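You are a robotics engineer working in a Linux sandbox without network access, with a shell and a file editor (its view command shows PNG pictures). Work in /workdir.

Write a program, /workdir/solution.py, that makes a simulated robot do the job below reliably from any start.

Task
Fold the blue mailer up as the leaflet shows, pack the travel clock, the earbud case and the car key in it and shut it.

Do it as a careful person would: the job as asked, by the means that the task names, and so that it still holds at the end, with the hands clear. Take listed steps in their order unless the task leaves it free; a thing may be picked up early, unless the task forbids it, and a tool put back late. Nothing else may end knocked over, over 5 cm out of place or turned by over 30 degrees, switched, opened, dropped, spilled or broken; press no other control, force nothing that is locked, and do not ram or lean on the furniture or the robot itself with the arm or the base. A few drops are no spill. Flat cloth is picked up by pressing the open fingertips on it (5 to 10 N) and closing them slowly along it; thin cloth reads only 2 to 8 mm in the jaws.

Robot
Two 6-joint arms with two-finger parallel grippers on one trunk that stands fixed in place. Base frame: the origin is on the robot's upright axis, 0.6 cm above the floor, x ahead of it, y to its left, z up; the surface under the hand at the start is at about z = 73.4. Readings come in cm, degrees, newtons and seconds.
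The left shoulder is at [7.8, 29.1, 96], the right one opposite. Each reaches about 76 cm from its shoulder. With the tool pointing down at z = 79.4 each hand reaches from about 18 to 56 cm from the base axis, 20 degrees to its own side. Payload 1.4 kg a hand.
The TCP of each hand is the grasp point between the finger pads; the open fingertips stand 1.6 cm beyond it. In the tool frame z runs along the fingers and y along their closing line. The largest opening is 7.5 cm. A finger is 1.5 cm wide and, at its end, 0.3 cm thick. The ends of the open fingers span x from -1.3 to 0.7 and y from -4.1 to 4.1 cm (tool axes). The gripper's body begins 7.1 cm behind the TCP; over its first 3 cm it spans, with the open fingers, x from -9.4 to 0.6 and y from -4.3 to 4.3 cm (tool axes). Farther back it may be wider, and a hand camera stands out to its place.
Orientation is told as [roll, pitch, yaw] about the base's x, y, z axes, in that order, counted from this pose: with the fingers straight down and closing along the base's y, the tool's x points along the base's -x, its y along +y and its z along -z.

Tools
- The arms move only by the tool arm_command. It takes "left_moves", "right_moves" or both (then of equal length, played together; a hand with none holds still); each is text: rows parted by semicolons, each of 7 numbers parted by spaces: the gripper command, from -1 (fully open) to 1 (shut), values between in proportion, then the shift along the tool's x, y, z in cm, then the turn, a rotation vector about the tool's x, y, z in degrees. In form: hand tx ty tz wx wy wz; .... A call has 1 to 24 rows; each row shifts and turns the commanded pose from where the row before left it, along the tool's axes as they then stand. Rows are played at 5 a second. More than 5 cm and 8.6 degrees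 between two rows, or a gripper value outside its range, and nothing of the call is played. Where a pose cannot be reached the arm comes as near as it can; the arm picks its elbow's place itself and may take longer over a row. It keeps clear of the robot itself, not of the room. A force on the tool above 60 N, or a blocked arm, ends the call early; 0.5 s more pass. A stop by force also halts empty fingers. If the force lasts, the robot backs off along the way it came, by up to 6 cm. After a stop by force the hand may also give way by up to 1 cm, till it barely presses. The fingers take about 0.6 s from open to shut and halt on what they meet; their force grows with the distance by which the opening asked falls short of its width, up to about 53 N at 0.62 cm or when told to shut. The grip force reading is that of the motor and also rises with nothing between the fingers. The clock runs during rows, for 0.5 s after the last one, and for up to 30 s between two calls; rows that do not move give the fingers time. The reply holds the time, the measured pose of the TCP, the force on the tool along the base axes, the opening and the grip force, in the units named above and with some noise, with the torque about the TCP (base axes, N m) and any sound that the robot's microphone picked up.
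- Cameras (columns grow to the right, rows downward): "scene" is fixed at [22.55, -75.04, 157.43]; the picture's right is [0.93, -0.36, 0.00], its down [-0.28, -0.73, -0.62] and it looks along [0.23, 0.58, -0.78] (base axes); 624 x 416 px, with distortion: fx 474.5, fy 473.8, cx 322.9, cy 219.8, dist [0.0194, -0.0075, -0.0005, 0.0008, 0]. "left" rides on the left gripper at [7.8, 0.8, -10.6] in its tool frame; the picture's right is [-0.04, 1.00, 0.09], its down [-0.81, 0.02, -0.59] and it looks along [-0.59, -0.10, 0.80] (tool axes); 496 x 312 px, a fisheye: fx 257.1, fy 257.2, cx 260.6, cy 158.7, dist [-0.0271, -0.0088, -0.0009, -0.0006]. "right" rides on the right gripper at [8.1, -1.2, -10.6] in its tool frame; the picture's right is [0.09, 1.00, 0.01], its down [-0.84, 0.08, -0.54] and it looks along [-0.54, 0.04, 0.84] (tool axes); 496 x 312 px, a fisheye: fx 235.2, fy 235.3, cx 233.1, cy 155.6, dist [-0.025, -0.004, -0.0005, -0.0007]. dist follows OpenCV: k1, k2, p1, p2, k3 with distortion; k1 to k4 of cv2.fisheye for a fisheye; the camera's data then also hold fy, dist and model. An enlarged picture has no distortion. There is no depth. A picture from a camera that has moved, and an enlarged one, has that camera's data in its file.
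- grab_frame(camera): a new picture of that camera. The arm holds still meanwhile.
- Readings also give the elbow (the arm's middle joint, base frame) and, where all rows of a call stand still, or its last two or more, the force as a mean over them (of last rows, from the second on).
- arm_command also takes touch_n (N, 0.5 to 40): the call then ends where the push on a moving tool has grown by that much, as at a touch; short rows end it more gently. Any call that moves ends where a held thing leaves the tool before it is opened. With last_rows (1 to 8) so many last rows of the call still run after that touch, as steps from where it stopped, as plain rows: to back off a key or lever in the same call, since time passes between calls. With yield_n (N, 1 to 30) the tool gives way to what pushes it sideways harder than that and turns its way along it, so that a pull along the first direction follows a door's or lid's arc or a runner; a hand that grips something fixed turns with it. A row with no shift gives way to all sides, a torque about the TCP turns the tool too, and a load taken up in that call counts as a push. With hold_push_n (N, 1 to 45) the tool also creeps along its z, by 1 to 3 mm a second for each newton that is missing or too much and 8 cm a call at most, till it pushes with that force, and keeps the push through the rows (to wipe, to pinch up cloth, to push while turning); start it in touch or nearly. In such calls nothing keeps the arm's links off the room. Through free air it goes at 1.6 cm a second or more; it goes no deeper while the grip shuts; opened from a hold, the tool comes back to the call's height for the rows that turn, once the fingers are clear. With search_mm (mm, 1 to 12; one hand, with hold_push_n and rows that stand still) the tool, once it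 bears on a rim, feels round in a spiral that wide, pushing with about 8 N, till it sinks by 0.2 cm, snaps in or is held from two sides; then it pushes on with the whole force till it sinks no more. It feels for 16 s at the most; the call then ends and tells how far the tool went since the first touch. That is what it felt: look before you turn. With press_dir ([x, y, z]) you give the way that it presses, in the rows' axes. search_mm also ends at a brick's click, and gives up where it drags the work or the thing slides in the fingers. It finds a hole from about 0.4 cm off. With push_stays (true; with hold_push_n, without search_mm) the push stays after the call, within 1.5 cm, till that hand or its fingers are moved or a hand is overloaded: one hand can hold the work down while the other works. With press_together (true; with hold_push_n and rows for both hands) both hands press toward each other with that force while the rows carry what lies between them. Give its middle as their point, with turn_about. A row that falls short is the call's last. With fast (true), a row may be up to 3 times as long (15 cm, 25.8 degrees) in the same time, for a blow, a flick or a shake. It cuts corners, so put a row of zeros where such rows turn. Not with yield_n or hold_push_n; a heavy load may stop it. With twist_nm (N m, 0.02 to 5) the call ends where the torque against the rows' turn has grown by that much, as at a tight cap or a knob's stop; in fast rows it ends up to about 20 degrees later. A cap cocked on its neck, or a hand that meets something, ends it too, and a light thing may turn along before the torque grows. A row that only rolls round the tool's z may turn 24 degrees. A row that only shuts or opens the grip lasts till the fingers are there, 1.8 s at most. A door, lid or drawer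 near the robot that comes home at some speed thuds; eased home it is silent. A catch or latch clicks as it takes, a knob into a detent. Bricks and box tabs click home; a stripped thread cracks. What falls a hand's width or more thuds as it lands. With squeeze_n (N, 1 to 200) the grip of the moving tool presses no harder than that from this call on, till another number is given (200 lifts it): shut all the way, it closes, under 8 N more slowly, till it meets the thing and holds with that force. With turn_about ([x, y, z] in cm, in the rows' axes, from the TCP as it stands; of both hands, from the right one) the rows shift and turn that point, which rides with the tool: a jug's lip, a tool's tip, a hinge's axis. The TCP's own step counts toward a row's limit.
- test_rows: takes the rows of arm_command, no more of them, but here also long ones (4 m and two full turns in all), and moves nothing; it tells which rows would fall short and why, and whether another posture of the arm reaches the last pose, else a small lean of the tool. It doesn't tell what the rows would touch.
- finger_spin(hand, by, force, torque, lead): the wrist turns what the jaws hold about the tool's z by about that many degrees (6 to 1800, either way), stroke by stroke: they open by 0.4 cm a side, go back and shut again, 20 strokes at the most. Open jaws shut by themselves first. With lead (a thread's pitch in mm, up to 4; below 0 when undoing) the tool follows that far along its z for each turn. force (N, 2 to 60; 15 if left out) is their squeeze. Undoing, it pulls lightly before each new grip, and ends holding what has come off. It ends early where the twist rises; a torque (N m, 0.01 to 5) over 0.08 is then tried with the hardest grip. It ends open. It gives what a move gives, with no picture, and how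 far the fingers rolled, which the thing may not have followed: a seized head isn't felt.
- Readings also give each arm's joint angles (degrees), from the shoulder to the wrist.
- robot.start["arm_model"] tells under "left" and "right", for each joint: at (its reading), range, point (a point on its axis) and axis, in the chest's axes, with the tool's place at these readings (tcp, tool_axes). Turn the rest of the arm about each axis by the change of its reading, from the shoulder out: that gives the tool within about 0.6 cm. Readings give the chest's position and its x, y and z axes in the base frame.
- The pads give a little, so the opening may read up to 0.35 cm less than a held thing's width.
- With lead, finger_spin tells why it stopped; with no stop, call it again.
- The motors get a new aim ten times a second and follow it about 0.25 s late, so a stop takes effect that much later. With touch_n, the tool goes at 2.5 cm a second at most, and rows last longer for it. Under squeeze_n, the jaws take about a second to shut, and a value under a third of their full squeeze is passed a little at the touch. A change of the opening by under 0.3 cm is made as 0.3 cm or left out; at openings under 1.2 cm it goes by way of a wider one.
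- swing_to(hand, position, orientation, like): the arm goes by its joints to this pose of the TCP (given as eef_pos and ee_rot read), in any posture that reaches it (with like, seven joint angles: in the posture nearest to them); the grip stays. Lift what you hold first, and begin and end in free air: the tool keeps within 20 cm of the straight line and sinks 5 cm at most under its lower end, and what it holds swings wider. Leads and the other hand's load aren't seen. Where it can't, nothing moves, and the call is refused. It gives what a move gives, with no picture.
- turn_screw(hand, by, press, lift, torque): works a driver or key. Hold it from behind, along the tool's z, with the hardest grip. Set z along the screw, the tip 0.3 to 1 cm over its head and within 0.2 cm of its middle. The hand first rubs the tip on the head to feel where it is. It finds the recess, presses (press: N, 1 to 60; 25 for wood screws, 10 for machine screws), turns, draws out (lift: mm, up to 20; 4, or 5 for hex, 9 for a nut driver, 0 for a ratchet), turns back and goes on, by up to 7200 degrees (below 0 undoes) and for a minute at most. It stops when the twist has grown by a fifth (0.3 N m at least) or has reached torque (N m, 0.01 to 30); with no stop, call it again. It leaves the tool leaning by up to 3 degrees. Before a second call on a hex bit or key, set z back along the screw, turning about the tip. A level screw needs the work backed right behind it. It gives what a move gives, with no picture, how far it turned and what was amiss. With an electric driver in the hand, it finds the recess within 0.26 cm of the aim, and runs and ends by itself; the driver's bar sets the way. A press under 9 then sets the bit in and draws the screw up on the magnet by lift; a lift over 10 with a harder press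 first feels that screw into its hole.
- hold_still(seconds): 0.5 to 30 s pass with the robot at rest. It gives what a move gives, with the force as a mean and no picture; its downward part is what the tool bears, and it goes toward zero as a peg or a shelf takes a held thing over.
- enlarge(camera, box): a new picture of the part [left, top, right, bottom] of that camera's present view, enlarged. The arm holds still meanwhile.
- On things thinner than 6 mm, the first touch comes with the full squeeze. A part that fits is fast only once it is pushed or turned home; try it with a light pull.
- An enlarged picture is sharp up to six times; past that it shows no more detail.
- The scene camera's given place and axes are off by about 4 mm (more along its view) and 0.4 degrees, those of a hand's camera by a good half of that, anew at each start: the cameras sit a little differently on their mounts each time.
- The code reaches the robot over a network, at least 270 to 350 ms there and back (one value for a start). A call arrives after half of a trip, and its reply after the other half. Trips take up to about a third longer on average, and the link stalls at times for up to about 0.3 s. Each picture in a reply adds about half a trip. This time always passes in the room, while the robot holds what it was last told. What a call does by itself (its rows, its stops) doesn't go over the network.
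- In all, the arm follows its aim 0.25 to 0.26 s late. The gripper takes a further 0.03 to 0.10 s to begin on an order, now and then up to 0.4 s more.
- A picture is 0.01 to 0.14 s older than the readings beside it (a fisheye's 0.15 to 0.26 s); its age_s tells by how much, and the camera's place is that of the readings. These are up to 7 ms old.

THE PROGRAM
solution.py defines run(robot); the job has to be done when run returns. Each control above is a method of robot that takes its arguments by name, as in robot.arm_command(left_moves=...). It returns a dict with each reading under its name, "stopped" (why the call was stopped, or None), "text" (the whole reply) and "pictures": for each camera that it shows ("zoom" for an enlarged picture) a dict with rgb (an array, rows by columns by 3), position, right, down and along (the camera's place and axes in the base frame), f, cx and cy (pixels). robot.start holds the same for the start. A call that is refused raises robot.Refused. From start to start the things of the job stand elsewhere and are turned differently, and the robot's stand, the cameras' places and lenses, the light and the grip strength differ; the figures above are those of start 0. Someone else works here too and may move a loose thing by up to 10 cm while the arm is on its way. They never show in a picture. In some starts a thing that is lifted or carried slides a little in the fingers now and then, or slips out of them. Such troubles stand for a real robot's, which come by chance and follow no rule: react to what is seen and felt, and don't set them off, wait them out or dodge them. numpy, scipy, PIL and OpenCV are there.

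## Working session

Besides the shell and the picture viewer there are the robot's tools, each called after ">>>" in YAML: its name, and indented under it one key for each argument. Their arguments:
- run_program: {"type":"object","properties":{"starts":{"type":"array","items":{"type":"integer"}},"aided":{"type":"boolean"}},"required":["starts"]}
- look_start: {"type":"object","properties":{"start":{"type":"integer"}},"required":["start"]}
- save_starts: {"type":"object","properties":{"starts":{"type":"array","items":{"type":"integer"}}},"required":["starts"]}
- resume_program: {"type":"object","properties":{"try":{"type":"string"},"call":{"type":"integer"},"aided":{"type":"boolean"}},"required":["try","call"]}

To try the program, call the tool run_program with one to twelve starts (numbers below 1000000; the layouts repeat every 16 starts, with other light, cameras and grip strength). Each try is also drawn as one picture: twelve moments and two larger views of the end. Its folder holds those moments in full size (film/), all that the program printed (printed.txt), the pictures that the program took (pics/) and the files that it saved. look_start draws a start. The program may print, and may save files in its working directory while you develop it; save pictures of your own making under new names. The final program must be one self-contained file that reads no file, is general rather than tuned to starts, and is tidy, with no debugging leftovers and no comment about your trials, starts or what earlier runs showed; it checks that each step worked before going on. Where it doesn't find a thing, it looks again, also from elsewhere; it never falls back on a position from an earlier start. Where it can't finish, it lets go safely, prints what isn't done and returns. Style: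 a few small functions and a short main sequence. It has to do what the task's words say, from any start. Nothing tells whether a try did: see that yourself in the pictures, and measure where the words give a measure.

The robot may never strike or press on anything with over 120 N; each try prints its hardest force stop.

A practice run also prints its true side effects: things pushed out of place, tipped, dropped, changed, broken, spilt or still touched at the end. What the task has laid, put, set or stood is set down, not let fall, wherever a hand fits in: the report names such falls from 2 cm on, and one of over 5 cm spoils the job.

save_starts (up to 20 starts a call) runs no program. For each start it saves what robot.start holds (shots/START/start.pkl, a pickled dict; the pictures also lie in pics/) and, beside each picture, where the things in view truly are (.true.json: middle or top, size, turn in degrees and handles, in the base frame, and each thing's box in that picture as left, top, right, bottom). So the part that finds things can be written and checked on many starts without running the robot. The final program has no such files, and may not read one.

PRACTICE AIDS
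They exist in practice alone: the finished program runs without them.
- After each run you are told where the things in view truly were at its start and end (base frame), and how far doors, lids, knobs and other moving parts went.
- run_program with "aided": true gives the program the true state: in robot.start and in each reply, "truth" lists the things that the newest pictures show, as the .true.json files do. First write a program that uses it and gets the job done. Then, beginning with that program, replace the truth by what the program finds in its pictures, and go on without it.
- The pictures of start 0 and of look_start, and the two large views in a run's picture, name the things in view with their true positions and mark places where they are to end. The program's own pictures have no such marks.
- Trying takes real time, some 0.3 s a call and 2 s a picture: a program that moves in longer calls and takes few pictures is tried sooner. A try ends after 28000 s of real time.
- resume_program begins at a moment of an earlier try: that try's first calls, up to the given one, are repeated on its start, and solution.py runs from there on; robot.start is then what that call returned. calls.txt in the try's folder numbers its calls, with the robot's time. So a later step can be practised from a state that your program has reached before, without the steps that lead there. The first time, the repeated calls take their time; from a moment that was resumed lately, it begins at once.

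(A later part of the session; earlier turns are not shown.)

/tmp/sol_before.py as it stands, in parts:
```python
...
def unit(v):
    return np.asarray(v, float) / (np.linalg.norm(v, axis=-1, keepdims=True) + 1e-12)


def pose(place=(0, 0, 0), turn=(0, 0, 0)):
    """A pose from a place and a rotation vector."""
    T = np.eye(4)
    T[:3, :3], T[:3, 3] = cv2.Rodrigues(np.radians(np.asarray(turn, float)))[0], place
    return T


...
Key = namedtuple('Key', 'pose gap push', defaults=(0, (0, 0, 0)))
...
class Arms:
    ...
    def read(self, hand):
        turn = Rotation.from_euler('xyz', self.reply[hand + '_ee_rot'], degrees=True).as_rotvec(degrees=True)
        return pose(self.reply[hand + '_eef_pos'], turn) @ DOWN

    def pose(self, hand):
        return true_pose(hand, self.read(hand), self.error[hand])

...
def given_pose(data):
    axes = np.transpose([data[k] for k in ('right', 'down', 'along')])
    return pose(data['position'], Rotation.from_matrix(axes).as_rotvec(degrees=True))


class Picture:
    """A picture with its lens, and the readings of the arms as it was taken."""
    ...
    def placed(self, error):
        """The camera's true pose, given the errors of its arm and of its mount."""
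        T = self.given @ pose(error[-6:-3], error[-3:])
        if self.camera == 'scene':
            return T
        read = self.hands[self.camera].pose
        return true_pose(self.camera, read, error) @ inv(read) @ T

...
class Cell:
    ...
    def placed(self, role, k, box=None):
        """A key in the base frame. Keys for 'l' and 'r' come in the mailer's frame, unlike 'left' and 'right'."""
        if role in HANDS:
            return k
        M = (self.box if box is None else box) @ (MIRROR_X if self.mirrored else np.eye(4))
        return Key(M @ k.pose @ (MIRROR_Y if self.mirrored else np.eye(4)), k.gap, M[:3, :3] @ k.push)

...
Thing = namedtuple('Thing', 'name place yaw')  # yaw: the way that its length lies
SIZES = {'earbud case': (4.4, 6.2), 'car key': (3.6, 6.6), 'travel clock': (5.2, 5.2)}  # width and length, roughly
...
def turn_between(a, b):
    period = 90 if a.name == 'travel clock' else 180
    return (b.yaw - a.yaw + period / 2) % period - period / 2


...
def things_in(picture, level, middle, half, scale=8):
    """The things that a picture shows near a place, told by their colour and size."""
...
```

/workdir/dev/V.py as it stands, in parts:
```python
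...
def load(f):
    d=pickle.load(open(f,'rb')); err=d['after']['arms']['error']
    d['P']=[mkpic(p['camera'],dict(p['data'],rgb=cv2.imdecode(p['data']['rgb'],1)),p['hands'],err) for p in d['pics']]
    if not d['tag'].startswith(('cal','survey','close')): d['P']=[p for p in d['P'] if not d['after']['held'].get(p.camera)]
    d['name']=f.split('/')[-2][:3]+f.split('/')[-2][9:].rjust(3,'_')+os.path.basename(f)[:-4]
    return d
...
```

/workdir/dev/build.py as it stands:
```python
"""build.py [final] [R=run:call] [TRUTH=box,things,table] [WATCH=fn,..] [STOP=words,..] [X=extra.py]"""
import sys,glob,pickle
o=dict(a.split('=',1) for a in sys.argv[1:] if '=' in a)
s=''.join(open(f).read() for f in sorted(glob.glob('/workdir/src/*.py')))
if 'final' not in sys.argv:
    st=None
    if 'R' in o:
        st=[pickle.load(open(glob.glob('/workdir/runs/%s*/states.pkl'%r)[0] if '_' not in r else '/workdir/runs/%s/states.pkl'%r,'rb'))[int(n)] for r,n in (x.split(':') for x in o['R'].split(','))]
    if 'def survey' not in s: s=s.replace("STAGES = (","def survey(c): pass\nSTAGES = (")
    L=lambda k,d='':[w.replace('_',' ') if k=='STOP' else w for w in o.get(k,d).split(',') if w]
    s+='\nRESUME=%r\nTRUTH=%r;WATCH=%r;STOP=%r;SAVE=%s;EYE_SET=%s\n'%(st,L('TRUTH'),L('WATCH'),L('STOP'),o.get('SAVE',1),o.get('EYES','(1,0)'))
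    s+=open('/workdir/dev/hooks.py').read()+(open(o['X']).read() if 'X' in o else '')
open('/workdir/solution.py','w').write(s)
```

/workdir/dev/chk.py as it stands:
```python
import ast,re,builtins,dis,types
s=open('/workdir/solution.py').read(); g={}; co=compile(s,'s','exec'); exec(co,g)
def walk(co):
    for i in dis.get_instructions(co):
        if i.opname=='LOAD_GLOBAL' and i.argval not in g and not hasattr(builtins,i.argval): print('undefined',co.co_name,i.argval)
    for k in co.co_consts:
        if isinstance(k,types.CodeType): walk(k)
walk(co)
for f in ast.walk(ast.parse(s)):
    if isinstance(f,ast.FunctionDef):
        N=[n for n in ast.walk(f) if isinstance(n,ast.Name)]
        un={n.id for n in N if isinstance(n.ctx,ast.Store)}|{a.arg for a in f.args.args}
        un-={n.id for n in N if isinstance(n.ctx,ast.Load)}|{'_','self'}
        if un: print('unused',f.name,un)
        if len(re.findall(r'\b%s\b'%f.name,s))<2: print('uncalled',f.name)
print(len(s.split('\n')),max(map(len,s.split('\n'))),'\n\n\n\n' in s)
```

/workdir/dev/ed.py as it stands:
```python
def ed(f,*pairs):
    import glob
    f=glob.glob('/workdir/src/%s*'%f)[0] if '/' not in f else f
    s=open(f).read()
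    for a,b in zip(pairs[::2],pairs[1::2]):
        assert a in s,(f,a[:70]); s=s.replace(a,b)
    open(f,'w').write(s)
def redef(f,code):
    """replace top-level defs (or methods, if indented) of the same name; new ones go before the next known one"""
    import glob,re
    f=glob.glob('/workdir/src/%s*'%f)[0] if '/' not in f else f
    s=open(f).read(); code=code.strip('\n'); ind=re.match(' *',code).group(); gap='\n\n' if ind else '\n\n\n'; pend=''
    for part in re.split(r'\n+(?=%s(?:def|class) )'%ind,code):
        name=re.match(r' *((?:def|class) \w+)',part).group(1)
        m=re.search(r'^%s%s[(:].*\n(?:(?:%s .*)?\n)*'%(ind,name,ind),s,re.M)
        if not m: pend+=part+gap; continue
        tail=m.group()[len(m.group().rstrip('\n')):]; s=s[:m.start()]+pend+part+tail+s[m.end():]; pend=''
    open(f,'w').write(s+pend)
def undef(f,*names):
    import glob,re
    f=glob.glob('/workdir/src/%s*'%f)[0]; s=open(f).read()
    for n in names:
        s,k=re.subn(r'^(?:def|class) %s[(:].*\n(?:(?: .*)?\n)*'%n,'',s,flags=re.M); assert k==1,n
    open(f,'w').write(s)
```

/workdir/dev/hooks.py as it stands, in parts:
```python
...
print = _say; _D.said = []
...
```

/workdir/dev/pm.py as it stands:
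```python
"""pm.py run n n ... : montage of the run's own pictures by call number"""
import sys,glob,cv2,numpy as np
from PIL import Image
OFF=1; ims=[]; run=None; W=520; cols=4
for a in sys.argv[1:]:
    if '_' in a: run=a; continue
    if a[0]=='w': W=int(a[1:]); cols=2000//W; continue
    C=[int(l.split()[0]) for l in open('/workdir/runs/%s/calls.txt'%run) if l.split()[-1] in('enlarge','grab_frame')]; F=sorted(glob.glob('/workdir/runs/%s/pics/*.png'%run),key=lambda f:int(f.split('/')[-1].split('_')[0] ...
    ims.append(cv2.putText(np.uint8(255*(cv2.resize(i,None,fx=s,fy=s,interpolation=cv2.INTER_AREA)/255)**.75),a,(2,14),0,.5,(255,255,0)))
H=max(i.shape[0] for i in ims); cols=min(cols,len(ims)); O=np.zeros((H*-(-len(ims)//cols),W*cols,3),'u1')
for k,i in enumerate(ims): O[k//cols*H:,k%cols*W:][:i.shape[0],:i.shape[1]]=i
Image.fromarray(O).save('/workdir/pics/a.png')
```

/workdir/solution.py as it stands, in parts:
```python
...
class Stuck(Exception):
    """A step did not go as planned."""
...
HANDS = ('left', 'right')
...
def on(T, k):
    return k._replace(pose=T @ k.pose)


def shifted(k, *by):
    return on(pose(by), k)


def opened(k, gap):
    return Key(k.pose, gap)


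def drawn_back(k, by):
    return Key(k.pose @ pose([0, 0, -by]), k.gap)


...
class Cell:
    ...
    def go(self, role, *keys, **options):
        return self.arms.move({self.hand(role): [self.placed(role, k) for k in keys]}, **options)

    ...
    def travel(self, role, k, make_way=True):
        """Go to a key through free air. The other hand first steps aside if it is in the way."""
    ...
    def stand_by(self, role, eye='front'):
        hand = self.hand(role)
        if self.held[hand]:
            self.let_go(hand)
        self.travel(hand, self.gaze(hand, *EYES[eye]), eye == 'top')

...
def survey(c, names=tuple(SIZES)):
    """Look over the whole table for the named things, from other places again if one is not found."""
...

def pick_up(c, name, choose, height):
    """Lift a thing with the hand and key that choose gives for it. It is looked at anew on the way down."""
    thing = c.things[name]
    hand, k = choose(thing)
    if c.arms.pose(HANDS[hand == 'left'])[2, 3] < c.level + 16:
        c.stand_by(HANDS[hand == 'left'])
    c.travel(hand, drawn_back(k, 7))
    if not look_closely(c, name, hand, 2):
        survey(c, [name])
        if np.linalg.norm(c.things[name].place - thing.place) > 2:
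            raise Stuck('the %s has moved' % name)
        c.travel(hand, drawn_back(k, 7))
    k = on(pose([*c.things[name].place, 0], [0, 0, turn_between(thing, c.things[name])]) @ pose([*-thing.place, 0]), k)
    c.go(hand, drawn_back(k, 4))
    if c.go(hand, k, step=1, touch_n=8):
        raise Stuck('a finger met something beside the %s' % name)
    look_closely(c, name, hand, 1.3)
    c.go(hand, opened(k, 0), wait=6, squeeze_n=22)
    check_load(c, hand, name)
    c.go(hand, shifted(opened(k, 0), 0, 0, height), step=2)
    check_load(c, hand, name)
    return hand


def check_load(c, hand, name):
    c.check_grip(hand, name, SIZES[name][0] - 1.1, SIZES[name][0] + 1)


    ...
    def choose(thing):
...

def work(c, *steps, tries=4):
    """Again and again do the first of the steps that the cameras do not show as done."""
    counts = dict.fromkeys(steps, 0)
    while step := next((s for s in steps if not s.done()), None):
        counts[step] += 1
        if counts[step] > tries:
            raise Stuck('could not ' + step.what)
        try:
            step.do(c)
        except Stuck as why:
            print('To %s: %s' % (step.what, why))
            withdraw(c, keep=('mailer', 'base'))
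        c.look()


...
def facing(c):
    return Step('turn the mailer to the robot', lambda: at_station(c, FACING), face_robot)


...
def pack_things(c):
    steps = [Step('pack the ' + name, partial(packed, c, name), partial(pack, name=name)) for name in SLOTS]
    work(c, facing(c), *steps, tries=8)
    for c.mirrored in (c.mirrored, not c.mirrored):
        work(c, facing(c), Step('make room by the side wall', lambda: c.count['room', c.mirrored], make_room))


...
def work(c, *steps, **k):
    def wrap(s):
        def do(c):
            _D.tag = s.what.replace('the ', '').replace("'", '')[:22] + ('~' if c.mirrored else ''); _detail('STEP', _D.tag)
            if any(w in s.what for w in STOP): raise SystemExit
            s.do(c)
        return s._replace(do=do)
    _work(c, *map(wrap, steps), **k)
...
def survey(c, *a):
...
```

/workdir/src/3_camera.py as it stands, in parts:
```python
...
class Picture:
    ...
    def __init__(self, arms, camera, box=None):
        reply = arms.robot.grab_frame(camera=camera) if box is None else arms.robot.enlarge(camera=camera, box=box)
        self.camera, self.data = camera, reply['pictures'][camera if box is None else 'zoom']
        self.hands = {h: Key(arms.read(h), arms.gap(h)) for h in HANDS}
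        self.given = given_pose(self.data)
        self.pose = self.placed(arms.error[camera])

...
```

```bash
cd /workdir/dev && cat > t_close2.py <<'E'
import glob,json,sys,numpy as np,cv2,pickle
exec(''.join(open(f).read() for f in sorted(glob.glob('/workdir/src/*.py'))))
np.set_printoptions(precision=1,suppress=True)
rows=[]
for f in sorted(glob.glob('/workdir/runs/09[6-9]_*/L*close*')):
    d=pickle.load(open(f,'rb')); name=d['tag'][6:]; q=d['pics'][0]
    p=Picture.__new__(Picture); p.camera=q['camera']; p.data=dict(q['data'],rgb=cv2.imdecode(q['data']['rgb'],1)); p.hands={h:Key(*k) for h,k in q['hands'].items()}
    p.given=given_pose(p.data); p.pose=p.placed(d['after']['arms']['error'][p.camera]); lv=d['after']['level']
    t=d['truth']['things'][name]; place=d['before']['things'][name][1]
    if np.linalg.norm(t[0][:2]-place)>3: continue
    found=[x for x in things_in(p,lv,place,(16,16)) if x.name==name]
    eye=p.pose[:3,3]; sl=(t[0][:2]-eye[:2])/(eye[2]-lv); w=unit(sl)
    near=p.hands[p.camera].pose[2,3]-lv<5.5
    if found:
        x=min(found,key=lambda x:np.linalg.norm(x.place-place)); e=x.place-t[0][:2]
        rows.append((name,near,np.linalg.norm(sl),e@w,e[0]*w[1]-e[1]*w[0],turn_between(x,Thing(name,0,t[1]))))
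    else: rows.append((name,near,np.linalg.norm(sl),np.nan,np.nan,np.nan))
for name in SIZES:
  for near in (0,1):
    for lo,hi in ((0,.6),(.6,1.15),(1.15,3)):
      a=np.array([r[2:] for r in rows if r[:2]==(name,near) and lo<=r[2]<hi])
      if len(a):
        ok=a[~np.isnan(a[:,1])]
        print(name,'near' if near else 'far ',(lo,hi),len(ok),'/',len(a),'slant',a[:,0].min().round(2),a[:,0].max().round(2),*( [ok.min(0)[1:],ok.max(0)[1:]] if len(ok) else []))
E
OMP_NUM_THREADS=1 python3 t_close2.py
```

```text
earbud case far  (0, 0.6) 11 / 11 slant 0.13 0.46 [-0.3 -0.2 -1.7] [0.2 0.1 0.4]
earbud case far  (0.6, 1.15) 13 / 14 slant 0.76 1.15 [-0.4 -0.4 -1.8] [0.7 0.2 1.5]
earbud case far  (1.15, 3) 17 / 17 slant 1.15 1.25 [-0.6 -0.5 -2.1] [0.7 0.3 1.3]
earbud case near (0, 0.6) 6 / 6 slant 0.31 0.37 [-0.3 -0.2 -1.4] [0.1 0.2 0.9]
earbud case near (0.6, 1.15) 8 / 8 slant 0.62 1.15 [-0.3 -0.4 -1. ] [0.3 0.2 2.2]
earbud case near (1.15, 3) 1 / 28 slant 1.16 1.84 [-0.2  0.1  1.9] [-0.2  0.1  1.9]
car key far  (0, 0.6) 16 / 16 slant 0.14 0.49 [-0.7 -0.2 -0.9] [0.2 0.1 4.3]
car key far  (0.6, 1.15) 8 / 8 slant 1.07 1.15 [-0.2 -0.4 -1. ] [0.5 0.  1.5]
car key far  (1.15, 3) 21 / 21 slant 1.15 1.27 [-0.7 -0.5 -2.1] [0.4 0.5 2.2]
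car key near (0, 0.6) 9 / 10 slant 0.32 0.59 [-0.4 -0.5 -1.8] [0.3 0.  2.8]
car key near (0.6, 1.15) 6 / 6 slant 0.64 0.72 [-0.6 -0.1 -0.5] [0.3 0.1 0.4]
car key near (1.15, 3) 0 / 28 slant 1.46 1.86
travel clock far  (0, 0.6) 13 / 13 slant 0.13 0.18 [-0.3 -0.3 -3.2] [0.3 0.2 1.9]
travel clock far  (0.6, 1.15) 16 / 18 slant 0.76 1.14 [-0.3 -0.4 -1. ] [0.2 0.3 3.1]
travel clock far  (1.15, 3) 18 / 19 slant 1.16 1.42 [-0.5 -0.5 -2.2] [0.1 0.3 1.6]
travel clock near (0, 0.6) 11 / 11 slant 0.29 0.37 [-0.2 -0.3 -2.3] [0.7 0.2 1.9]
travel clock near (0.6, 1.15) 3 / 3 slant 1.08 1.12 [ 0.1 -0.3 -0.3] [0.3 0.1 0.5]
travel clock near (1.15, 3) 0 / 31 slant 1.54 2.03
```

```bash
cd /workdir/dev && cat > t_close3.py <<'E'
import glob,json,sys,numpy as np,cv2
from PIL import Image
exec(''.join(open(f).read() for f in sorted(glob.glob('/workdir/src/*.py'))))
np.set_printoptions(precision=1,suppress=True)
run=sys.argv[1]; lv=float(sys.argv[2])
C=[int(l.split()[0]) for l in open('/workdir/runs/%s/calls.txt'%run) if l.split()[-1] in('enlarge','grab_frame')]; F=sorted(glob.glob('/workdir/runs/%s/pics/*.png'%run),key=lambda f:int(f.split('/')[-1].split('_')[0]))
for a in sys.argv[3:]:
    f=F[C.index(int(a))-len(C)]; d=json.load(open(f[:-3]+'json')); d['rgb']=np.array(Image.open(f).convert('RGB'))
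    p=Picture.__new__(Picture); p.data=d; p.pose=given_pose(d); p.shows=lambda x:True
    print(a,p.pose[:3,3],[(t.name,t.place,round(t.yaw),round(np.linalg.norm(t.place-p.pose[:2,3])/(p.pose[2,3]-lv),2)) for t in things_in(p,lv,p.pose[:2,3],(30,30))])
E
OMP_NUM_THREADS=1 python3 t_close3.py 100_start56 74.0 587 590 657 660 672 675 687 699 702; for r in 59 61; do echo; awk '$1>=480 && $1<=740 {printf "%s:%s ", $1,substr($4,1,1)}' ../runs/100_start$r/calls.txt | sed 's/[0-9]*:a /./g; s/:g//g'; done
```

```text
587 [20.1 40.8 87.7] [('earbud case', array([37. , 50.7]), 33, np.float64(1.42))]
590 [23.1 42.7 81.4] []
657 [20.7 50.5 87.7] [('earbud case', array([37.6, 59.8]), 31, np.float64(1.41))]
660 [23.6 52.  81.6] []
672 [18.1 51.7 87.6] []
675 [23.7 51.9 81.5] []
687 [17.9 51.7 87.8] []
699 [20.8 50.1 87.8] [('earbud case', array([37.5, 59.9]), 31, np.float64(1.41))]
702 [23.4 52.  81.5] []

480 .482 .484 .486 487:e .....493 .495 .497 498:e ........507 .509 .511 512:e ......519 .521 .523 524:e ..............539 .541 .543 544:e ..547 .549 .551 .553 554:e .556 ..559 .......567 .569 .571 .573 574:e .576 ..579 .......587 .589 .591 .593 594:e .....600 ..603 ......610 .612 .614 .616 617:e .....623 .625 .627 .629 .631 .633 .635 .637 .639 .641 .643 .645 .647 .649 .651 .653 .655 .657 .659 .661 .663 664 ...668 .670 .672 .674 675:e .....681 ..684 .......692 .694 .696 .698 699:e ....704 .706 .708 .710 711:e ....716 .718 .720 .722 723:e .....729 .731 .733 734:e ......
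480 .482 483:e .....489 .491 .493 494:e ........503 .505 .507 508:e ......515 .517 .519 520:e .............534 .536 .538 539:e ..542 .544 .546 .548 549:e .551 ..554 .......562 .564 .566 .568 569:e .571 ..574 ..577 .579 .581 .583 584:e .586 ..589 ......596 .598 .600 .602 603:e .605 ..608 .......616 .618 .620 .622 623:e .....629 ..632 .......640 .642 .644 .646 647:e ....652 .654 .656 .658 659:e ....664 .666 .668 .670 671:e .....677 .679 .681 682:e .........692 .694 .696 697:e ..700 .702 .704 .706 707:e .....713 .715 .717 718:e .........728 .730 .732 733:e .......
```

```bash
cd /workdir/dev; python3 pm.py w400 100_start59 600 603 614 617 681 100_start61 571 574 586 589 605
```

```text
(no output)
```

View /workdir/pics/a.png

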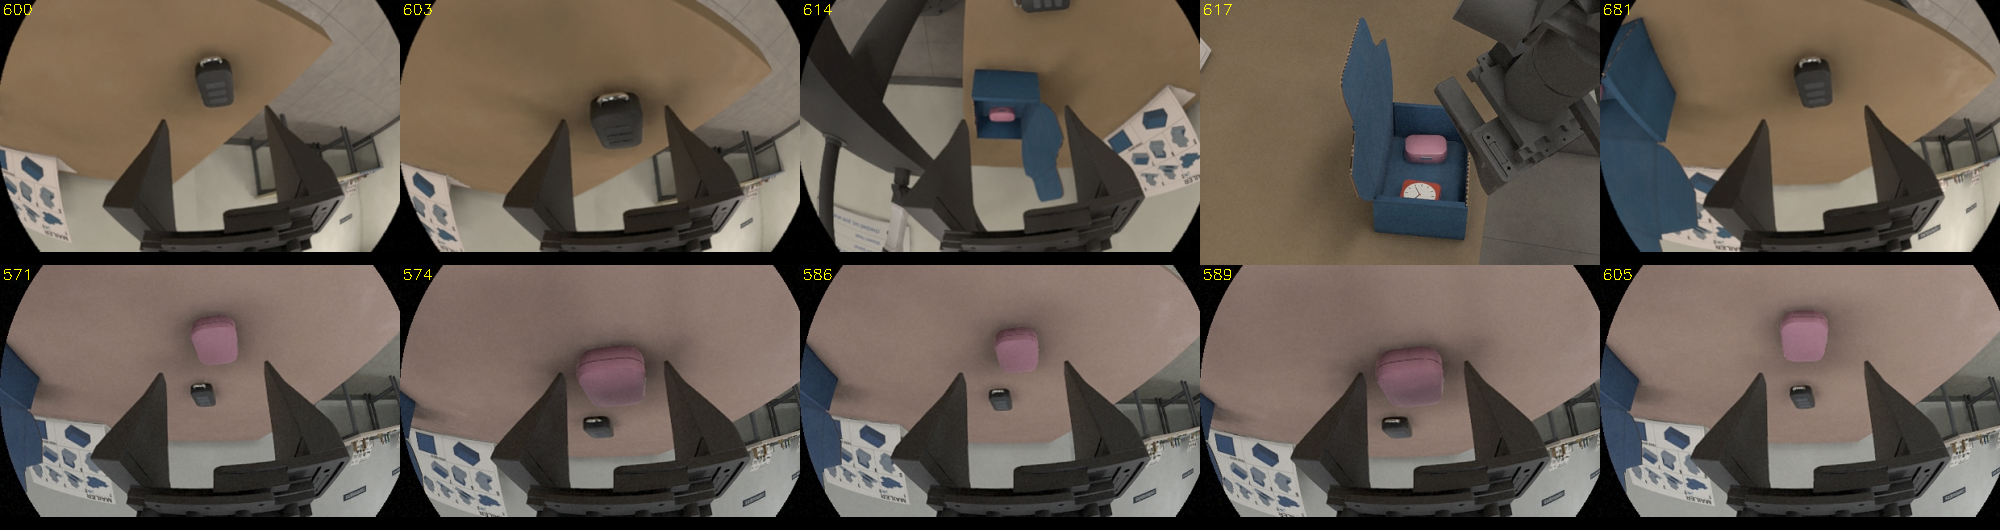

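```bash
cd /workdir/dev && python3 - <<'E'
from ed import *
redef('6','''
def look_closely(c, name, hand):
    """Find a thing anew in the picture of a hand that is near it. Returns whether it is there to be seen."""
    place = c.things[name].place
    found = [t for t in things_in(Picture(c.arms, hand), c.level, place, (16, 16)) if t.name == name]
    c.things[name] = min(found, key=lambda t: np.linalg.norm(t.place - place), default=c.things[name])
    return bool(found)
''')
redef('8','''
def pick_up(c, name, choose, height):
    """Lift a thing with the hand and key that choose gives for it. It is looked at anew on the way down."""
    thing = c.things[name]
    hand, k = choose(thing)
    if c.arms.pose(HANDS[hand == 'left'])[2, 3] < c.level + 16:
        c.stand_by(HANDS[hand == 'left'])
    c.travel(hand, drawn_back(k, 7))
    if not (in_view := look_closely(c, name, hand)):
        survey(c, [name])
    if np.linalg.norm(c.things[name].place - thing.place) > 2:
        raise Stuck('the %s has moved' % name)
    if not in_view:
        c.travel(hand, drawn_back(k, 7))
    k = on(pose([*c.things[name].place, 0], [0, 0, turn_between(thing, c.things[name])]) @ pose([*-thing.place, 0]), k)
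    c.go(hand, drawn_back(k, 4))
    if c.go(hand, k, step=1, touch_n=8):
        raise Stuck('a finger met something beside the %s' % name)
    c.go(hand, opened(k, 0), wait=6, squeeze_n=22)
    check_load(c, hand, name)
    c.go(hand, shifted(opened(k, 0), 0, 0, height), step=2)
    check_load(c, hand, name)
    return hand
''')
ed('9','work(c, facing(c), *steps, tries=8)','work(c, facing(c), *steps, tries=10)','def work(c, *steps, tries=4):','def work(c, *steps, tries=5):')
E
python3 build.py final && python3 chk.py && cd .. && diff solution_final_v1.py solution.py | grep -c '^[<>]'
```

```text
uncalled run
1809 120 False
68
```

>>> run_program:
  starts: [68,69,70,71,72,73,74,75,77,80,81,82]

```text
start 68: the program ran to its end; ended at 1539 s after 780 calls; force stops 0; side effects: none; picture: runs/108_start68/film.png
truly, at the start (base frame, cm): blue mailer middle [35.0, -4.7, 74.8], turned -98.0 degrees; travel clock middle [38.6, -32.9, 75.5], turned 42.0 degrees; blue mailer inside top [35.4, -4.7, 74.9], turned -98.0 degrees; earbud case middle [41.7, 24.9, 75.7], turned -108.0 degrees; car key middle [32.5, 30.9, 75.5], turned 95.0 degrees; blue mailer left front ear middle [27.8, 8.5, 74.8], turned to -0.0 degrees (shut 90.0, open 0.0); blue mailer left inner wall middle [37.7, 15.1, 74.8], turned to 0.0 degrees (shut 90.0, open 0.0); blue mailer left wall top middle [37.2, 11.7, 74.8], turned to 0.0 degrees (shut 90.0, open 0.0); blue mailer left outer wall middle [36.7, 8.2, 74.8], turned to -0.0 degrees (shut 90.0, open 0.0); blue mailer right outer wall middle [33.2, -17.6, 74.8], turned to -0.0 degrees (shut 90.0, open 0.0); blue mailer right front ear middle [24.5, -15.5, 74.8], turned to -0.0 degrees (shut 90.0, open 0.0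); blue mailer right wall top middle [32.8, -21.0, 74.8], turned to 0.0 degrees (shut 90.0, open 0.0); blue mailer front wall middle [26.0, -3.5, 74.8], turned to 0.0 degrees (shut 90.0, open 0.0); blue mailer right inner wall middle [32.3, -24.4, 74.8], turned to 0.0 degrees (shut 90.0, open 0.0); blue mailer right back ear middle [42.2, -17.9, 74.8], turned to 0.0 degrees (shut 90.0, open 0.0); blue mailer left back ear middle [45.5, 6.1, 74.8], turned to 0.0 degrees (shut 90.0, open 0.0)
truly, at the end (base frame, cm): blue mailer middle [40.2, -0.2, 74.8], turned -93.0 degrees; blue mailer right wall top middle [39.8, -9.7, 81.1], turned to 81.9 degrees (shut 90.0, open 0.0); blue mailer left wall top middle [40.7, 9.3, 81.1], turned to 81.3 degrees (shut 90.0, open 0.0); blue mailer right outer wall middle [39.8, -10.0, 77.9], turned to 89.6 degrees (shut 90.0, open 0.0); blue mailer right lid wing middle [39.9, -8.8, 78.5], turned to 92.2 degrees (shut 90.0, open 0.0); blue mailer right inner wall middle [39.8, -9.3, 78.1], turned to 97.4 degrees (shut 90.0, open 0.0); blue mailer left outer wall middle [40.7, 9.6, 77.9], turned to 89.6 degrees (shut 90.0, open 0.0); blue mailer left inner wall middle [40.6, 8.9, 78.1], turned to 97.9 degrees (shut 90.0, open 0.0); blue mailer lid middle [40.3, -0.2, 80.8], turned to 91.1 degrees (shut 90.0, open 0.0); blue mailer front wall middle [34.3, 0.1, 77.9], turned to 89.2 degrees (shut 90.0, open 0.0); blue mailer back wall middle [46.1, -0.5, 77.9], turned to 91.2 degrees (shut 90.0, open 0.0)
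truly, parts that move: blue mailer left front ear turns from 90 (shut) to 0 (open) degrees: -0 at the start, -0 to 164.9 on the way, 89.5 at the end; blue mailer left inner wall turns from 90 (shut) to 0 (open) degrees: 0 at the start, 0 to 101 on the way, 97.9 at the end; blue mailer left wall top turns from 90 (shut) to 0 (open) degrees: 0 at the start, -2.1 to 92 on the way, 81.3 at the end; blue mailer left outer wall turns from 90 (shut) to 0 (open) degrees: -0 at the start, -0 to 90.4 on the way, 89.6 at the end; blue mailer right outer wall turns from 90 (shut) to 0 (open) degrees: -0 at the start, -0 to 90.4 on the way, 89.6 at the end; blue mailer right front ear turns from 90 (shut) to 0 (open) degrees: -0 at the start, -0 to 165.7 on the way, 89.5 at the end; blue mailer right wall top turns from 90 (shut) to 0 (open) degrees: 0 at the start, -1.5 to 97 on the way, 81.9 at the end; blue mailer front wall turns from 90 (shut) to 0 (open) degrees: 0 at the start, 0 to 90.7 on the way, 89.2 at the end
The mailer is folded, packed and shut.

start 69: the program ran to its end; ended at 1395 s after 729 calls; force stops 0; side effects: none; picture: runs/108_start69/film.png
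truly, at the start (base frame, cm): blue mailer middle [40.4, 3.4, 74.9], turned 67.0 degrees; travel clock middle [33.0, 50.4, 75.6], turned -67.0 degrees; blue mailer inside top [40.1, 3.5, 75.0], turned 67.0 degrees; earbud case middle [56.9, -20.5, 75.8], turned -88.0 degrees; car key middle [33.3, 37.8, 75.6], turned 10.0 degrees; blue mailer right back ear middle [36.9, 18.0, 74.9], turned to 0.0 degrees (shut 90.0, open 0.0); blue mailer right lid wing middle [28.1, 20.5, 74.9], turned to 0.0 degrees (shut 90.0, open 0.0); blue mailer right inner wall middle [48.1, 21.7, 74.9], turned to 0.0 degrees (shut 90.0, open 0.0); blue mailer right wall top middle [46.8, 18.6, 74.9], turned to 0.0 degrees (shut 90.0, open 0.0); blue mailer right outer wall middle [45.4, 15.3, 74.9], turned to -0.0 degrees (shut 90.0, open 0.0); blue mailer back wall middle [32.1, 6.8, 74.9], turned to -0.0 degrees (shut 90.0, open 0.0); blue mailer lid middle [23.9, 10.3, 74.9], turned to -0.0 degrees (shut 90.0, open 0.0); blue mailer right front ear middle [53.3, 11.1, 74.9], turned to -0.0 degrees (shut 90.0, open 0.0); blue mailer tuck flap middle [16.0, 13.5, 74.9], turned to -0.0 degrees (shut 90.0, open 0.0); blue mailer left inner wall middle [32.8, -15.0, 74.9], turned to 0.0 degrees (shut 90.0, open 0.0); blue mailer left wall top middle [34.1, -11.9, 74.9], turned to 0.0 degrees (shut 90.0, open 0.0)
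truly, at the end (base frame, cm): blue mailer left wall top middle [39.0, 10.6, 81.3], turned to 78.7 degrees (shut 90.0, open 0.0); blue mailer right wall top middle [39.7, -8.4, 81.2], turned to 81.3 degrees (shut 90.0, open 0.0); blue mailer left outer wall middle [39.0, 11.0, 78.1], turned to 89.7 degrees (shut 90.0, open 0.0); blue mailer left lid wing middle [39.1, 9.7, 78.6], turned to 91.5 degrees (shut 90.0, open 0.0); blue mailer left inner wall middle [39.0, 10.2, 78.2], turned to 100.5 degrees (shut 90.0, open 0.0); blue mailer right outer wall middle [39.7, -8.7, 78.1], turned to 89.6 degrees (shut 90.0, open 0.0); blue mailer right inner wall middle [39.7, -8.0, 78.2], turned to 98.0 degrees (shut 90.0, open 0.0); blue mailer lid middle [39.4, 1.1, 81.0], turned to 91.4 degrees (shut 90.0, open 0.0); blue mailer front wall middle [33.4, 0.9, 78.0], turned to 89.3 degrees (shut 90.0, open 0.0); blue mailer tuck flap middle [33.7, 0.9, 77.9], turned to 88.2 degrees (shut 90.0, open 0.0); blue mailer back wall middle [45.2, 1.3, 78.1], turned to 90.9 degrees (shut 90.0, open 0.0)
truly, parts that move: blue mailer right back ear turns from 90 (shut) to 0 (open) degrees: 0 at the start, -78.4 to 169.3 on the way, 89.5 at the end; blue mailer right lid wing turns from 90 (shut) to 0 (open) degrees: 0 at the start, 0 to 172 on the way, 92.3 at the end; blue mailer right inner wall turns from 90 (shut) to 0 (open) degrees: 0 at the start, 0 to 98.9 on the way, 98 at the end; blue mailer right wall top turns from 90 (shut) to 0 (open) degrees: 0 at the start, -1.1 to 98.9 on the way, 81.3 at the end; blue mailer right outer wall turns from 90 (shut) to 0 (open) degrees: -0 at the start, -0 to 90.4 on the way, 89.6 at the end; blue mailer back wall turns from 90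 (shut) to 0 (open) degrees: -0 at the start, -0 to 161.4 on the way, 90.9 at the end; blue mailer lid turns from 90 (shut) to 0 (open) degrees: -0 at the start, -33.3 to 91.4 on the way, 91.4 at the end; blue mailer right front ear turns from 90 (shut) to 0 (open) degrees: -0 at the start, -0 to 164.4 on the way, 89.5 at the end
The mailer is folded, packed and shut.

start 70: the program ran to its end; ended at 1491 s after 784 calls; force stops 0; side effects: none; picture: runs/108_start70/film.png
truly, at the start (base frame, cm): blue mailer middle [27.8, -13.5, 74.3], turned -83.0 degrees; travel clock middle [50.8, -32.3, 75.2], turned 165.0 degrees; blue mailer inside top [28.2, -13.4, 74.5], turned -83.0 degrees; earbud case middle [56.5, 26.9, 75.3], turned -12.0 degrees; car key middle [28.6, 15.7, 75.0], turned 151.0 degrees; blue mailer left inner wall middle [25.3, 6.3, 74.3], turned to 0.0 degrees (shut 90.0, open 0.0); blue mailer left wall top middle [25.7, 2.9, 74.3], turned to 0.0 degrees (shut 90.0, open 0.0); blue mailer right back ear middle [38.2, -24.4, 74.3], turned to 0.0 degrees (shut 90.0, open 0.0); blue mailer left outer wall middle [26.2, -0.6, 74.3], turned to -0.0 degrees (shut 90.0, open 0.0); blue mailer right outer wall middle [29.4, -26.4, 74.3], turned to -0.0 degrees (shut 90.0, open 0.0); blue mailer left back ear middle [35.1, -0.3, 74.3], turned to 0.0 degrees (shut 90.0, open 0.0); blue mailer right lid wing middle [47.0, -22.2, 74.3], turned to 0.0 degrees (shut 90.0, open 0.0); blue mailer right wall top middle [29.9, -29.8, 74.3], turned to 0.0 degrees (shut 90.0, open 0.0); blue mailer back wall middle [36.8, -12.3, 74.3], turned to -0.0 degrees (shut 90.0, open 0.0); blue mailer left front ear middle [17.4, -2.6,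 74.3], turned to -0.0 degrees (shut 90.0, open 0.0); blue mailer right inner wall middle [30.3, -33.2, 74.3], turned to 0.0 degrees (shut 90.0, open 0.0)
truly, at the end (base frame, cm): blue mailer left wall top middle [38.7, 10.3, 80.7], turned to 80.3 degrees (shut 90.0, open 0.0); blue mailer right wall top middle [40.2, -8.7, 80.7], turned to 81.6 degrees (shut 90.0, open 0.0); blue mailer left outer wall middle [38.7, 10.6, 77.5], turned to 89.6 degrees (shut 90.0, open 0.0); blue mailer left lid wing middle [38.8, 9.4, 78.1], turned to 92.3 degrees (shut 90.0, open 0.0); blue mailer left inner wall middle [38.7, 9.9, 77.7], turned to 99.0 degrees (shut 90.0, open 0.0); blue mailer right outer wall middle [40.2, -9.0, 77.5], turned to 89.6 degrees (shut 90.0, open 0.0); blue mailer right inner wall middle [40.1, -8.3, 77.7], turned to 97.7 degrees (shut 90.0, open 0.0); blue mailer lid middle [39.5, 0.8, 80.4], turned to 91.1 degrees (shut 90.0, open 0.0); blue mailer front wall middle [33.5, 0.4, 77.5], turned to 89.2 degrees (shut 90.0, open 0.0); blue mailer tuck flap middle [33.8, 0.4, 77.4], turned to 88.5 degrees (shut 90.0, open 0.0); blue mailer back wall middle [45.3, 1.3, 77.5], turned to 91.2 degrees (shut 90.0, open 0.0)
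truly, parts that move: blue mailer left inner wall turns from 90 (shut) to 0 (open) degrees: 0 at the start, 0 to 109.7 on the way, 99 at the end; blue mailer left wall top turns from 90 (shut) to 0 (open) degrees: 0 at the start, 0 to 83.2 on the way, 80.3 at the end; blue mailer right back ear turns from 90 (shut) to 0 (open) degrees: 0 at the start, -78.9 to 172 on the way, 89.5 at the end; blue mailer left outer wall turns from 90 (shut) to 0 (open) degrees: -0 at the start, -0 to 90.4 on the way, 89.6 at the end; blue mailer right outer wall turns from 90 (shut) to 0 (open) degrees: -0 at the start, -0 to 90.4 on the way, 89.6 at the end; blue mailer left back ear turns from 90 (shut) to 0 (open) degrees: 0 at the start, -78.9 to 163.2 on the way, 89.5 at the end; blue mailer right lid wing turns from 90 (shut) to 0 (open) degrees: 0 at the start, 0 to 172 on the way, 92.8 at the end; blue mailer right wall top turns from 90 (shut) to 0 (open) degrees: 0 at the start, -0.1 to 99 on the way, 81.6 at the end
To move the travel clock out of the way: the travel clock is not in the jaws
The mailer is folded, packed and shut.

start 71: the program ran to its end; ended at 1519 s after 776 calls; force stops 0; side effects: none; picture: runs/108_start71/film.png
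truly, at the start (base frame, cm): blue mailer middle [46.9, -29.9, 74.8], turned -45.0 degrees; travel clock middle [53.5, -2.4, 75.6], turned 61.0 degrees; blue mailer inside top [47.2, -29.6, 75.0], turned -45.0 degrees; earbud case middle [51.2, 7.0, 75.8], turned 103.0 degrees; car key middle [37.8, -56.0, 75.5], turned -100.0 degrees; blue mailer front wall middle [40.6, -36.3, 74.8], turned to 0.0 degrees (shut 90.0, open 0.0); blue mailer left front ear middle [32.1, -27.6, 74.8], turned to -0.0 degrees (shut 90.0, open 0.0); blue mailer left outer wall middle [37.7, -20.7, 74.8], turned to -0.0 degrees (shut 90.0, open 0.0); blue mailer right front ear middle [49.2, -44.7, 74.8], turned to -0.0 degrees (shut 90.0, open 0.0); blue mailer left wall top middle [35.2, -18.2, 74.8], turned to -0.0 degrees (shut 90.0, open 0.0); blue mailer left inner wall middle [32.8, -15.8, 74.8], turned to 0.0 degrees (shut 90.0, open 0.0); blue mailer right outer wall middle [56.2, -39.0, 74.8], turned to -0.0 degrees (shut 90.0, open 0.0); blue mailer back wall middle [53.3, -23.4, 74.8], turned to -0.0 degrees (shut 90.0, open 0.0); blue mailer left back ear middle [44.6, -15.0, 74.8], turned to 0.0 degrees (shut 90.0, open 0.0); blue mailer right wall top middle [58.6, -41.5, 74.8], turned to 0.0 degrees (shut 90.0, open 0.0); blue mailer right inner wall middle [61.1, -43.9, 74.8], turned to 0.0 degrees (shut 90.0, open 0.0)
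truly, at the end (base frame, cm): blue mailer middle [39.8, -0.1, 74.8], turned -88.0 degrees; blue mailer right wall top middle [40.2, -9.6, 81.2], turned to 81.9 degrees (shut 90.0, open 0.0); blue mailer left wall top middle [39.4, 9.4, 81.2], turned to 81.3 degrees (shut 90.0, open 0.0); blue mailer right outer wall middle [40.2, -10.0, 78.0], turned to 89.6 degrees (shut 90.0, open 0.0); blue mailer right lid wing middle [40.2, -8.7, 78.6], turned to 91.7 degrees (shut 90.0, open 0.0); blue mailer right inner wall middle [40.1, -9.3, 78.1], turned to 97.3 degrees (shut 90.0, open 0.0); blue mailer left outer wall middle [39.4, 9.7, 78.0], turned to 89.6 degrees (shut 90.0, open 0.0); blue mailer left inner wall middle [39.4, 9.0, 78.1], turned to 98.0 degrees (shut 90.0, open 0.0); blue mailer lid middle [39.8, -0.1, 80.9], turned to 91.1 degrees (shut 90.0, open 0.0); blue mailer front wall middle [33.8, -0.4, 78.0], turned to 89.2 degrees (shut 90.0, open 0.0); blue mailer tuck flap middle [34.1, -0.3, 77.9], turned to 88.5 degrees (shut 90.0, open 0.0); blue mailer back wall middle [45.6, 0.1, 78.0], turned to 91.2 degrees (shut 90.0, open 0.0)
truly, parts that move: blue mailer front wall turns from 90 (shut) to 0 (open) degrees: 0 at the start, 0 to 90.8 on the way, 89.2 at the end; blue mailer left front ear turns from 90 (shut) to 0 (open) degrees: -0 at the start, -0 to 165.7 on the way, 89.5 at the end; blue mailer left outer wall turns from 90 (shut) to 0 (open) degrees: -0 at the start, -0.2 to 90.4 on the way, 89.6 at the end; blue mailer right front ear turns from 90 (shut) to 0 (open) degrees: -0 at the start, -0 to 163.3 on the way, 89.5 at the end; blue mailer left wall top turns from 90 (shut) to 0 (open) degrees: -0 at the start, -2.2 to 93.6 on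 the way, 81.3 at the end; blue mailer left inner wall turns from 90 (shut) to 0 (open) degrees: 0 at the start, 0 to 109.3 on the way, 98 at the end; blue mailer right outer wall turns from 90 (shut) to 0 (open) degrees: -0 at the start, -0 to 90.4 on the way, 89.6 at the end; blue mailer back wall turns from 90 (shut) to 0 (open) degrees: -0 at the start, -0.1 to 161.7 on the way, 91.2 at the end
The mailer is folded, packed and shut.

start 72: the program ran to its end; ended at 1510 s after 804 calls; force stops 0; side effects: none; picture: runs/108_start72/film.png
truly, at the start (base frame, cm): blue mailer middle [40.1, 9.6, 73.5], turned -112.0 degrees; travel clock middle [52.6, 41.3, 74.2], turned -87.0 degrees; blue mailer inside top [40.5, 9.4, 73.7], turned -112.0 degrees; earbud case middle [25.8, 42.6, 74.5], turned -94.0 degrees; car key middle [44.0, -30.1, 74.2], turned -148.0 degrees; blue mailer right front ear middle [27.3, 1.8, 73.5], turned to -0.0 degrees (shut 90.0, open 0.0); blue mailer right outer wall middle [35.2, -2.4, 73.5], turned to -0.0 degrees (shut 90.0, open 0.0); blue mailer right wall top middle [33.9, -5.7, 73.5], turned to 0.0 degrees (shut 90.0, open 0.0); blue mailer right inner wall middle [32.6, -8.8, 73.5], turned to 0.0 degrees (shut 90.0, open 0.0); blue mailer front wall middle [31.8, 13.0, 73.5], turned to 0.0 degrees (shut 90.0, open 0.0); blue mailer left front ear middle [36.5, 24.2, 73.5], turned to -0.0 degrees (shut 90.0, open 0.0); blue mailer right back ear middle [43.8, -5.0, 73.5], turned to 0.0 degrees (shut 90.0, open 0.0); blue mailer left outer wall middle [45.1, 21.6, 73.5], turned to -0.0 degrees (shut 90.0, open 0.0); blue mailer back wall middle [48.5, 6.1, 73.5], turned to -0.0 degrees (shut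 90.0, open 0.0); blue mailer left wall top middle [46.4, 24.8, 73.5], turned to 0.0 degrees (shut 90.0, open 0.0); blue mailer left inner wall middle [47.7, 28.0, 73.5], turned to 0.0 degrees (shut 90.0, open 0.0)
truly, at the end (base frame, cm): blue mailer right wall top middle [40.2, -10.5, 79.9], turned to 81.3 degrees (shut 90.0, open 0.0); blue mailer left wall top middle [41.7, 8.5, 79.9], turned to 78.2 degrees (shut 90.0, open 0.0); blue mailer left front ear middle [38.4, 8.7, 76.6], turned to 89.5 degrees (shut 90.0, open 0.0); blue mailer right outer wall middle [40.2, -10.8, 76.7], turned to 89.6 degrees (shut 90.0, open 0.0); blue mailer right lid wing middle [40.4, -9.6, 77.2], turned to 92.6 degrees (shut 90.0, open 0.0); blue mailer right inner wall middle [40.3, -10.1, 76.8], turned to 98.0 degrees (shut 90.0, open 0.0); blue mailer left outer wall middle [41.7, 8.8, 76.7], turned to 89.7 degrees (shut 90.0, open 0.0); blue mailer left lid wing middle [41.7, 7.5, 77.2], turned to 92.5 degrees (shut 90.0, open 0.0); blue mailer left inner wall middle [41.7, 8.1, 76.8], turned to 101.0 degrees (shut 90.0, open 0.0); blue mailer lid middle [41.0, -1.0, 79.6], turned to 91.1 degrees (shut 90.0, open 0.0); blue mailer front wall middle [35.0, -0.6, 76.6], turned to 89.2 degrees (shut 90.0, open 0.0); blue mailer tuck flap middle [35.3, -0.6, 76.5], turned to 88.5 degrees (shut 90.0, open 0.0); blue mailer back wall middle [46.8, -1.5, 76.7], turned to 91.2 degrees (shut 90.0, open 0.0)
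truly, parts that move: blue mailer right front ear turns from 90 (shut) to 0 (open) degrees: -0 at the start, -0 to 165.5 on the way, 89.5 at the end; blue mailer right outer wall turns from 90 (shut) to 0 (open) degrees: -0 at the start, -0 to 90.4 on the way, 89.6 at the end; blue mailer right wall top turns from 90 (shut) to 0 (open) degrees: 0 at the start, -1.7 to 95.4 on the way, 81.3 at the end; blue mailer right inner wall turns from 90 (shut) to 0 (open) degrees: 0 at the start, 0 to 111.4 on the way, 98 at the end; blue mailer front wall turns from 90 (shut) to 0 (open) degrees: 0 at the start, 0 to 91.2 on the way, 89.2 at the end; blue mailer left front ear turns from 90 (shut) to 0 (open) degrees: -0 at the start, -0 to 166.1 on the way, 89.5 at the end; blue mailer right back ear turns from 90 (shut) to 0 (open) degrees: 0 at the start, -78.9 to 159.6 on the way, 89.5 at the end; blue mailer left outer wall turns from 90 (shut) to 0 (open) degrees: -0 at the start, -0.1 to 90.4 on the way, 89.7 at the end
To pack the car key: the car key is not in the jaws
To pack the car key: the car key has moved
The mailer is folded, packed and shut.

start 73: the program ran to its end; ended at 1410 s after 725 calls; force stops 0; side effects: none; picture: runs/108_start73/film.png
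truly, at the start (base frame, cm): blue mailer middle [45.7, -8.9, 74.5], turned -32.0 degrees; travel clock middle [33.7, 18.9, 75.3], turned 125.0 degrees; blue mailer inside top [45.9, -8.6, 74.7], turned -32.0 degrees; earbud case middle [45.5, 25.3, 75.5], turned 83.0 degrees; car key middle [28.8, -40.8, 75.2], turned -50.0 degrees; blue mailer left inner wall middle [28.9, 1.7, 74.5], turned to 0.0 degrees (shut 90.0, open 0.0); blue mailer left back ear middle [40.2, 5.1, 74.5], turned to 0.0 degrees (shut 90.0, open 0.0); blue mailer left wall top middle [31.8, -0.1, 74.5], turned to 0.0 degrees (shut 90.0, open 0.0); blue mailer left lid wing middle [46.0, 12.2, 74.5], turned to 0.0 degrees (shut 90.0, open 0.0); blue mailer left outer wall middle [34.7, -2.0, 74.5], turned to -0.0 degrees (shut 90.0, open 0.0); blue mailer left front ear middle [30.7, -10.0, 74.5], turned to -0.0 degrees (shut 90.0, open 0.0); blue mailer front wall middle [40.9, -16.5, 74.5], turned to 0.0 degrees (shut 90.0, open 0.0); blue mailer back wall middle [50.6, -1.2, 74.5], turned to -0.0 degrees (shut 90.0, open 0.0); blue mailer lid middle [55.3, 6.3, 74.5], turned to -0.0 degrees (shut 90.0, open 0.0); blue mailer tuck flap middle [59.8, 13.5, 74.5], turned to -0.0 degrees (shut 90.0, open 0.0); blue mailer right front ear middle [51.2, -22.9, 74.5], turned to -0.0 degrees (shut 90.0, open 0.0)
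truly, at the end (base frame, cm): blue mailer middle [41.1, 0.2, 74.5], turned -90.0 degrees; travel clock middle [41.6, 4.1, 75.6], turned 90.0 degrees; blue mailer inside top [41.5, 0.2, 74.7], turned -90.0 degrees; earbud case middle [42.0, -4.3, 75.8], turned 90.0 degrees; car key middle [41.0, -0.3, 75.5], turned -90.0 degrees; blue mailer right wall top middle [41.0, -9.3, 80.9], turned to 82.0 degrees (shut 90.0, open 0.0); blue mailer right inner wall middle [41.0, -8.9, 77.8], turned to 97.3 degrees (shut 90.0, open 0.0); blue mailer right outer wall middle [41.0, -9.6, 77.7], turned to 89.6 degrees (shut 90.0, open 0.0); blue mailer right lid wing middle [46.5, -10.8, 86.6], turned to 0.1 degrees (shut 90.0, open 0.0); blue mailer front wall middle [35.2, 0.3, 77.7], turned to 90.1 degrees (shut 90.0, open 0.0); blue mailer lid middle [46.6, 0.2, 86.6], turned to 2.3 degrees (shut 90.0, open 0.0); blue mailer back wall middle [46.9, 0.2, 77.7], turned to 90.7 degrees (shut 90.0, open 0.0); blue mailer tuck flap middle [47.1, 0.2, 95.0], turned to -19.3 degrees (shut 90.0, open 0.0); blue mailer left wall top middle [41.1, 9.8, 80.9], turned to 82.5 degrees (shut 90.0, open 0.0); blue mailer left front ear middle [37.9, 9.8, 77.5], turned to 89.5 degrees (shut 90.0, open 0.0); blue mailer left inner wall middle [41.1, 9.4, 77.8], turned to 96.8 degrees (shut 90.0, open 0.0)
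truly, parts that move: blue mailer left inner wall turns from 90 (shut) to 0 (open) degrees: 0 at the start, 0 to 101.1 on the way, 96.8 at the end; blue mailer left back ear turns from 90 (shut) to 0 (open) degrees: 0 at the start, -78.9 to 163.8 on the way, 89.5 at the end; blue mailer left wall top turns from 90 (shut) to 0 (open) degrees: 0 at the start, -1.6 to 98.7 on the way, 82.5 at the end; blue mailer left lid wing turns from 90 (shut) to 0 (open) degrees: 0 at the start, 0 to 21 on the way, 18.5 at the end; blue mailer left outer wall turns from 90 (shut) to 0 (open) degrees: -0 at the start, -0 to 90.4 on the way, 89.6 at the end; blue mailer left front ear turns from 90 (shut) to 0 (open) degrees: -0 at the start, -0 to 163.9 on the way, 89.5 at the end; blue mailer front wall turns from 90 (shut) to 0 (open) degrees: 0 at the start, 0 to 91.1 on the way, 90.1 at the end; blue mailer back wall turns from 90 (shut) to 0 (open) degrees: -0 at the start, -0.1 to 161.7 on the way, 90.7 at the end
Stopped: could not fold the lid's wing. Not done: shut the lid.

start 74: the program ran to its end; ended at 1432 s after 769 calls; force stops 0; side effects: none; picture: runs/108_start74/film.png
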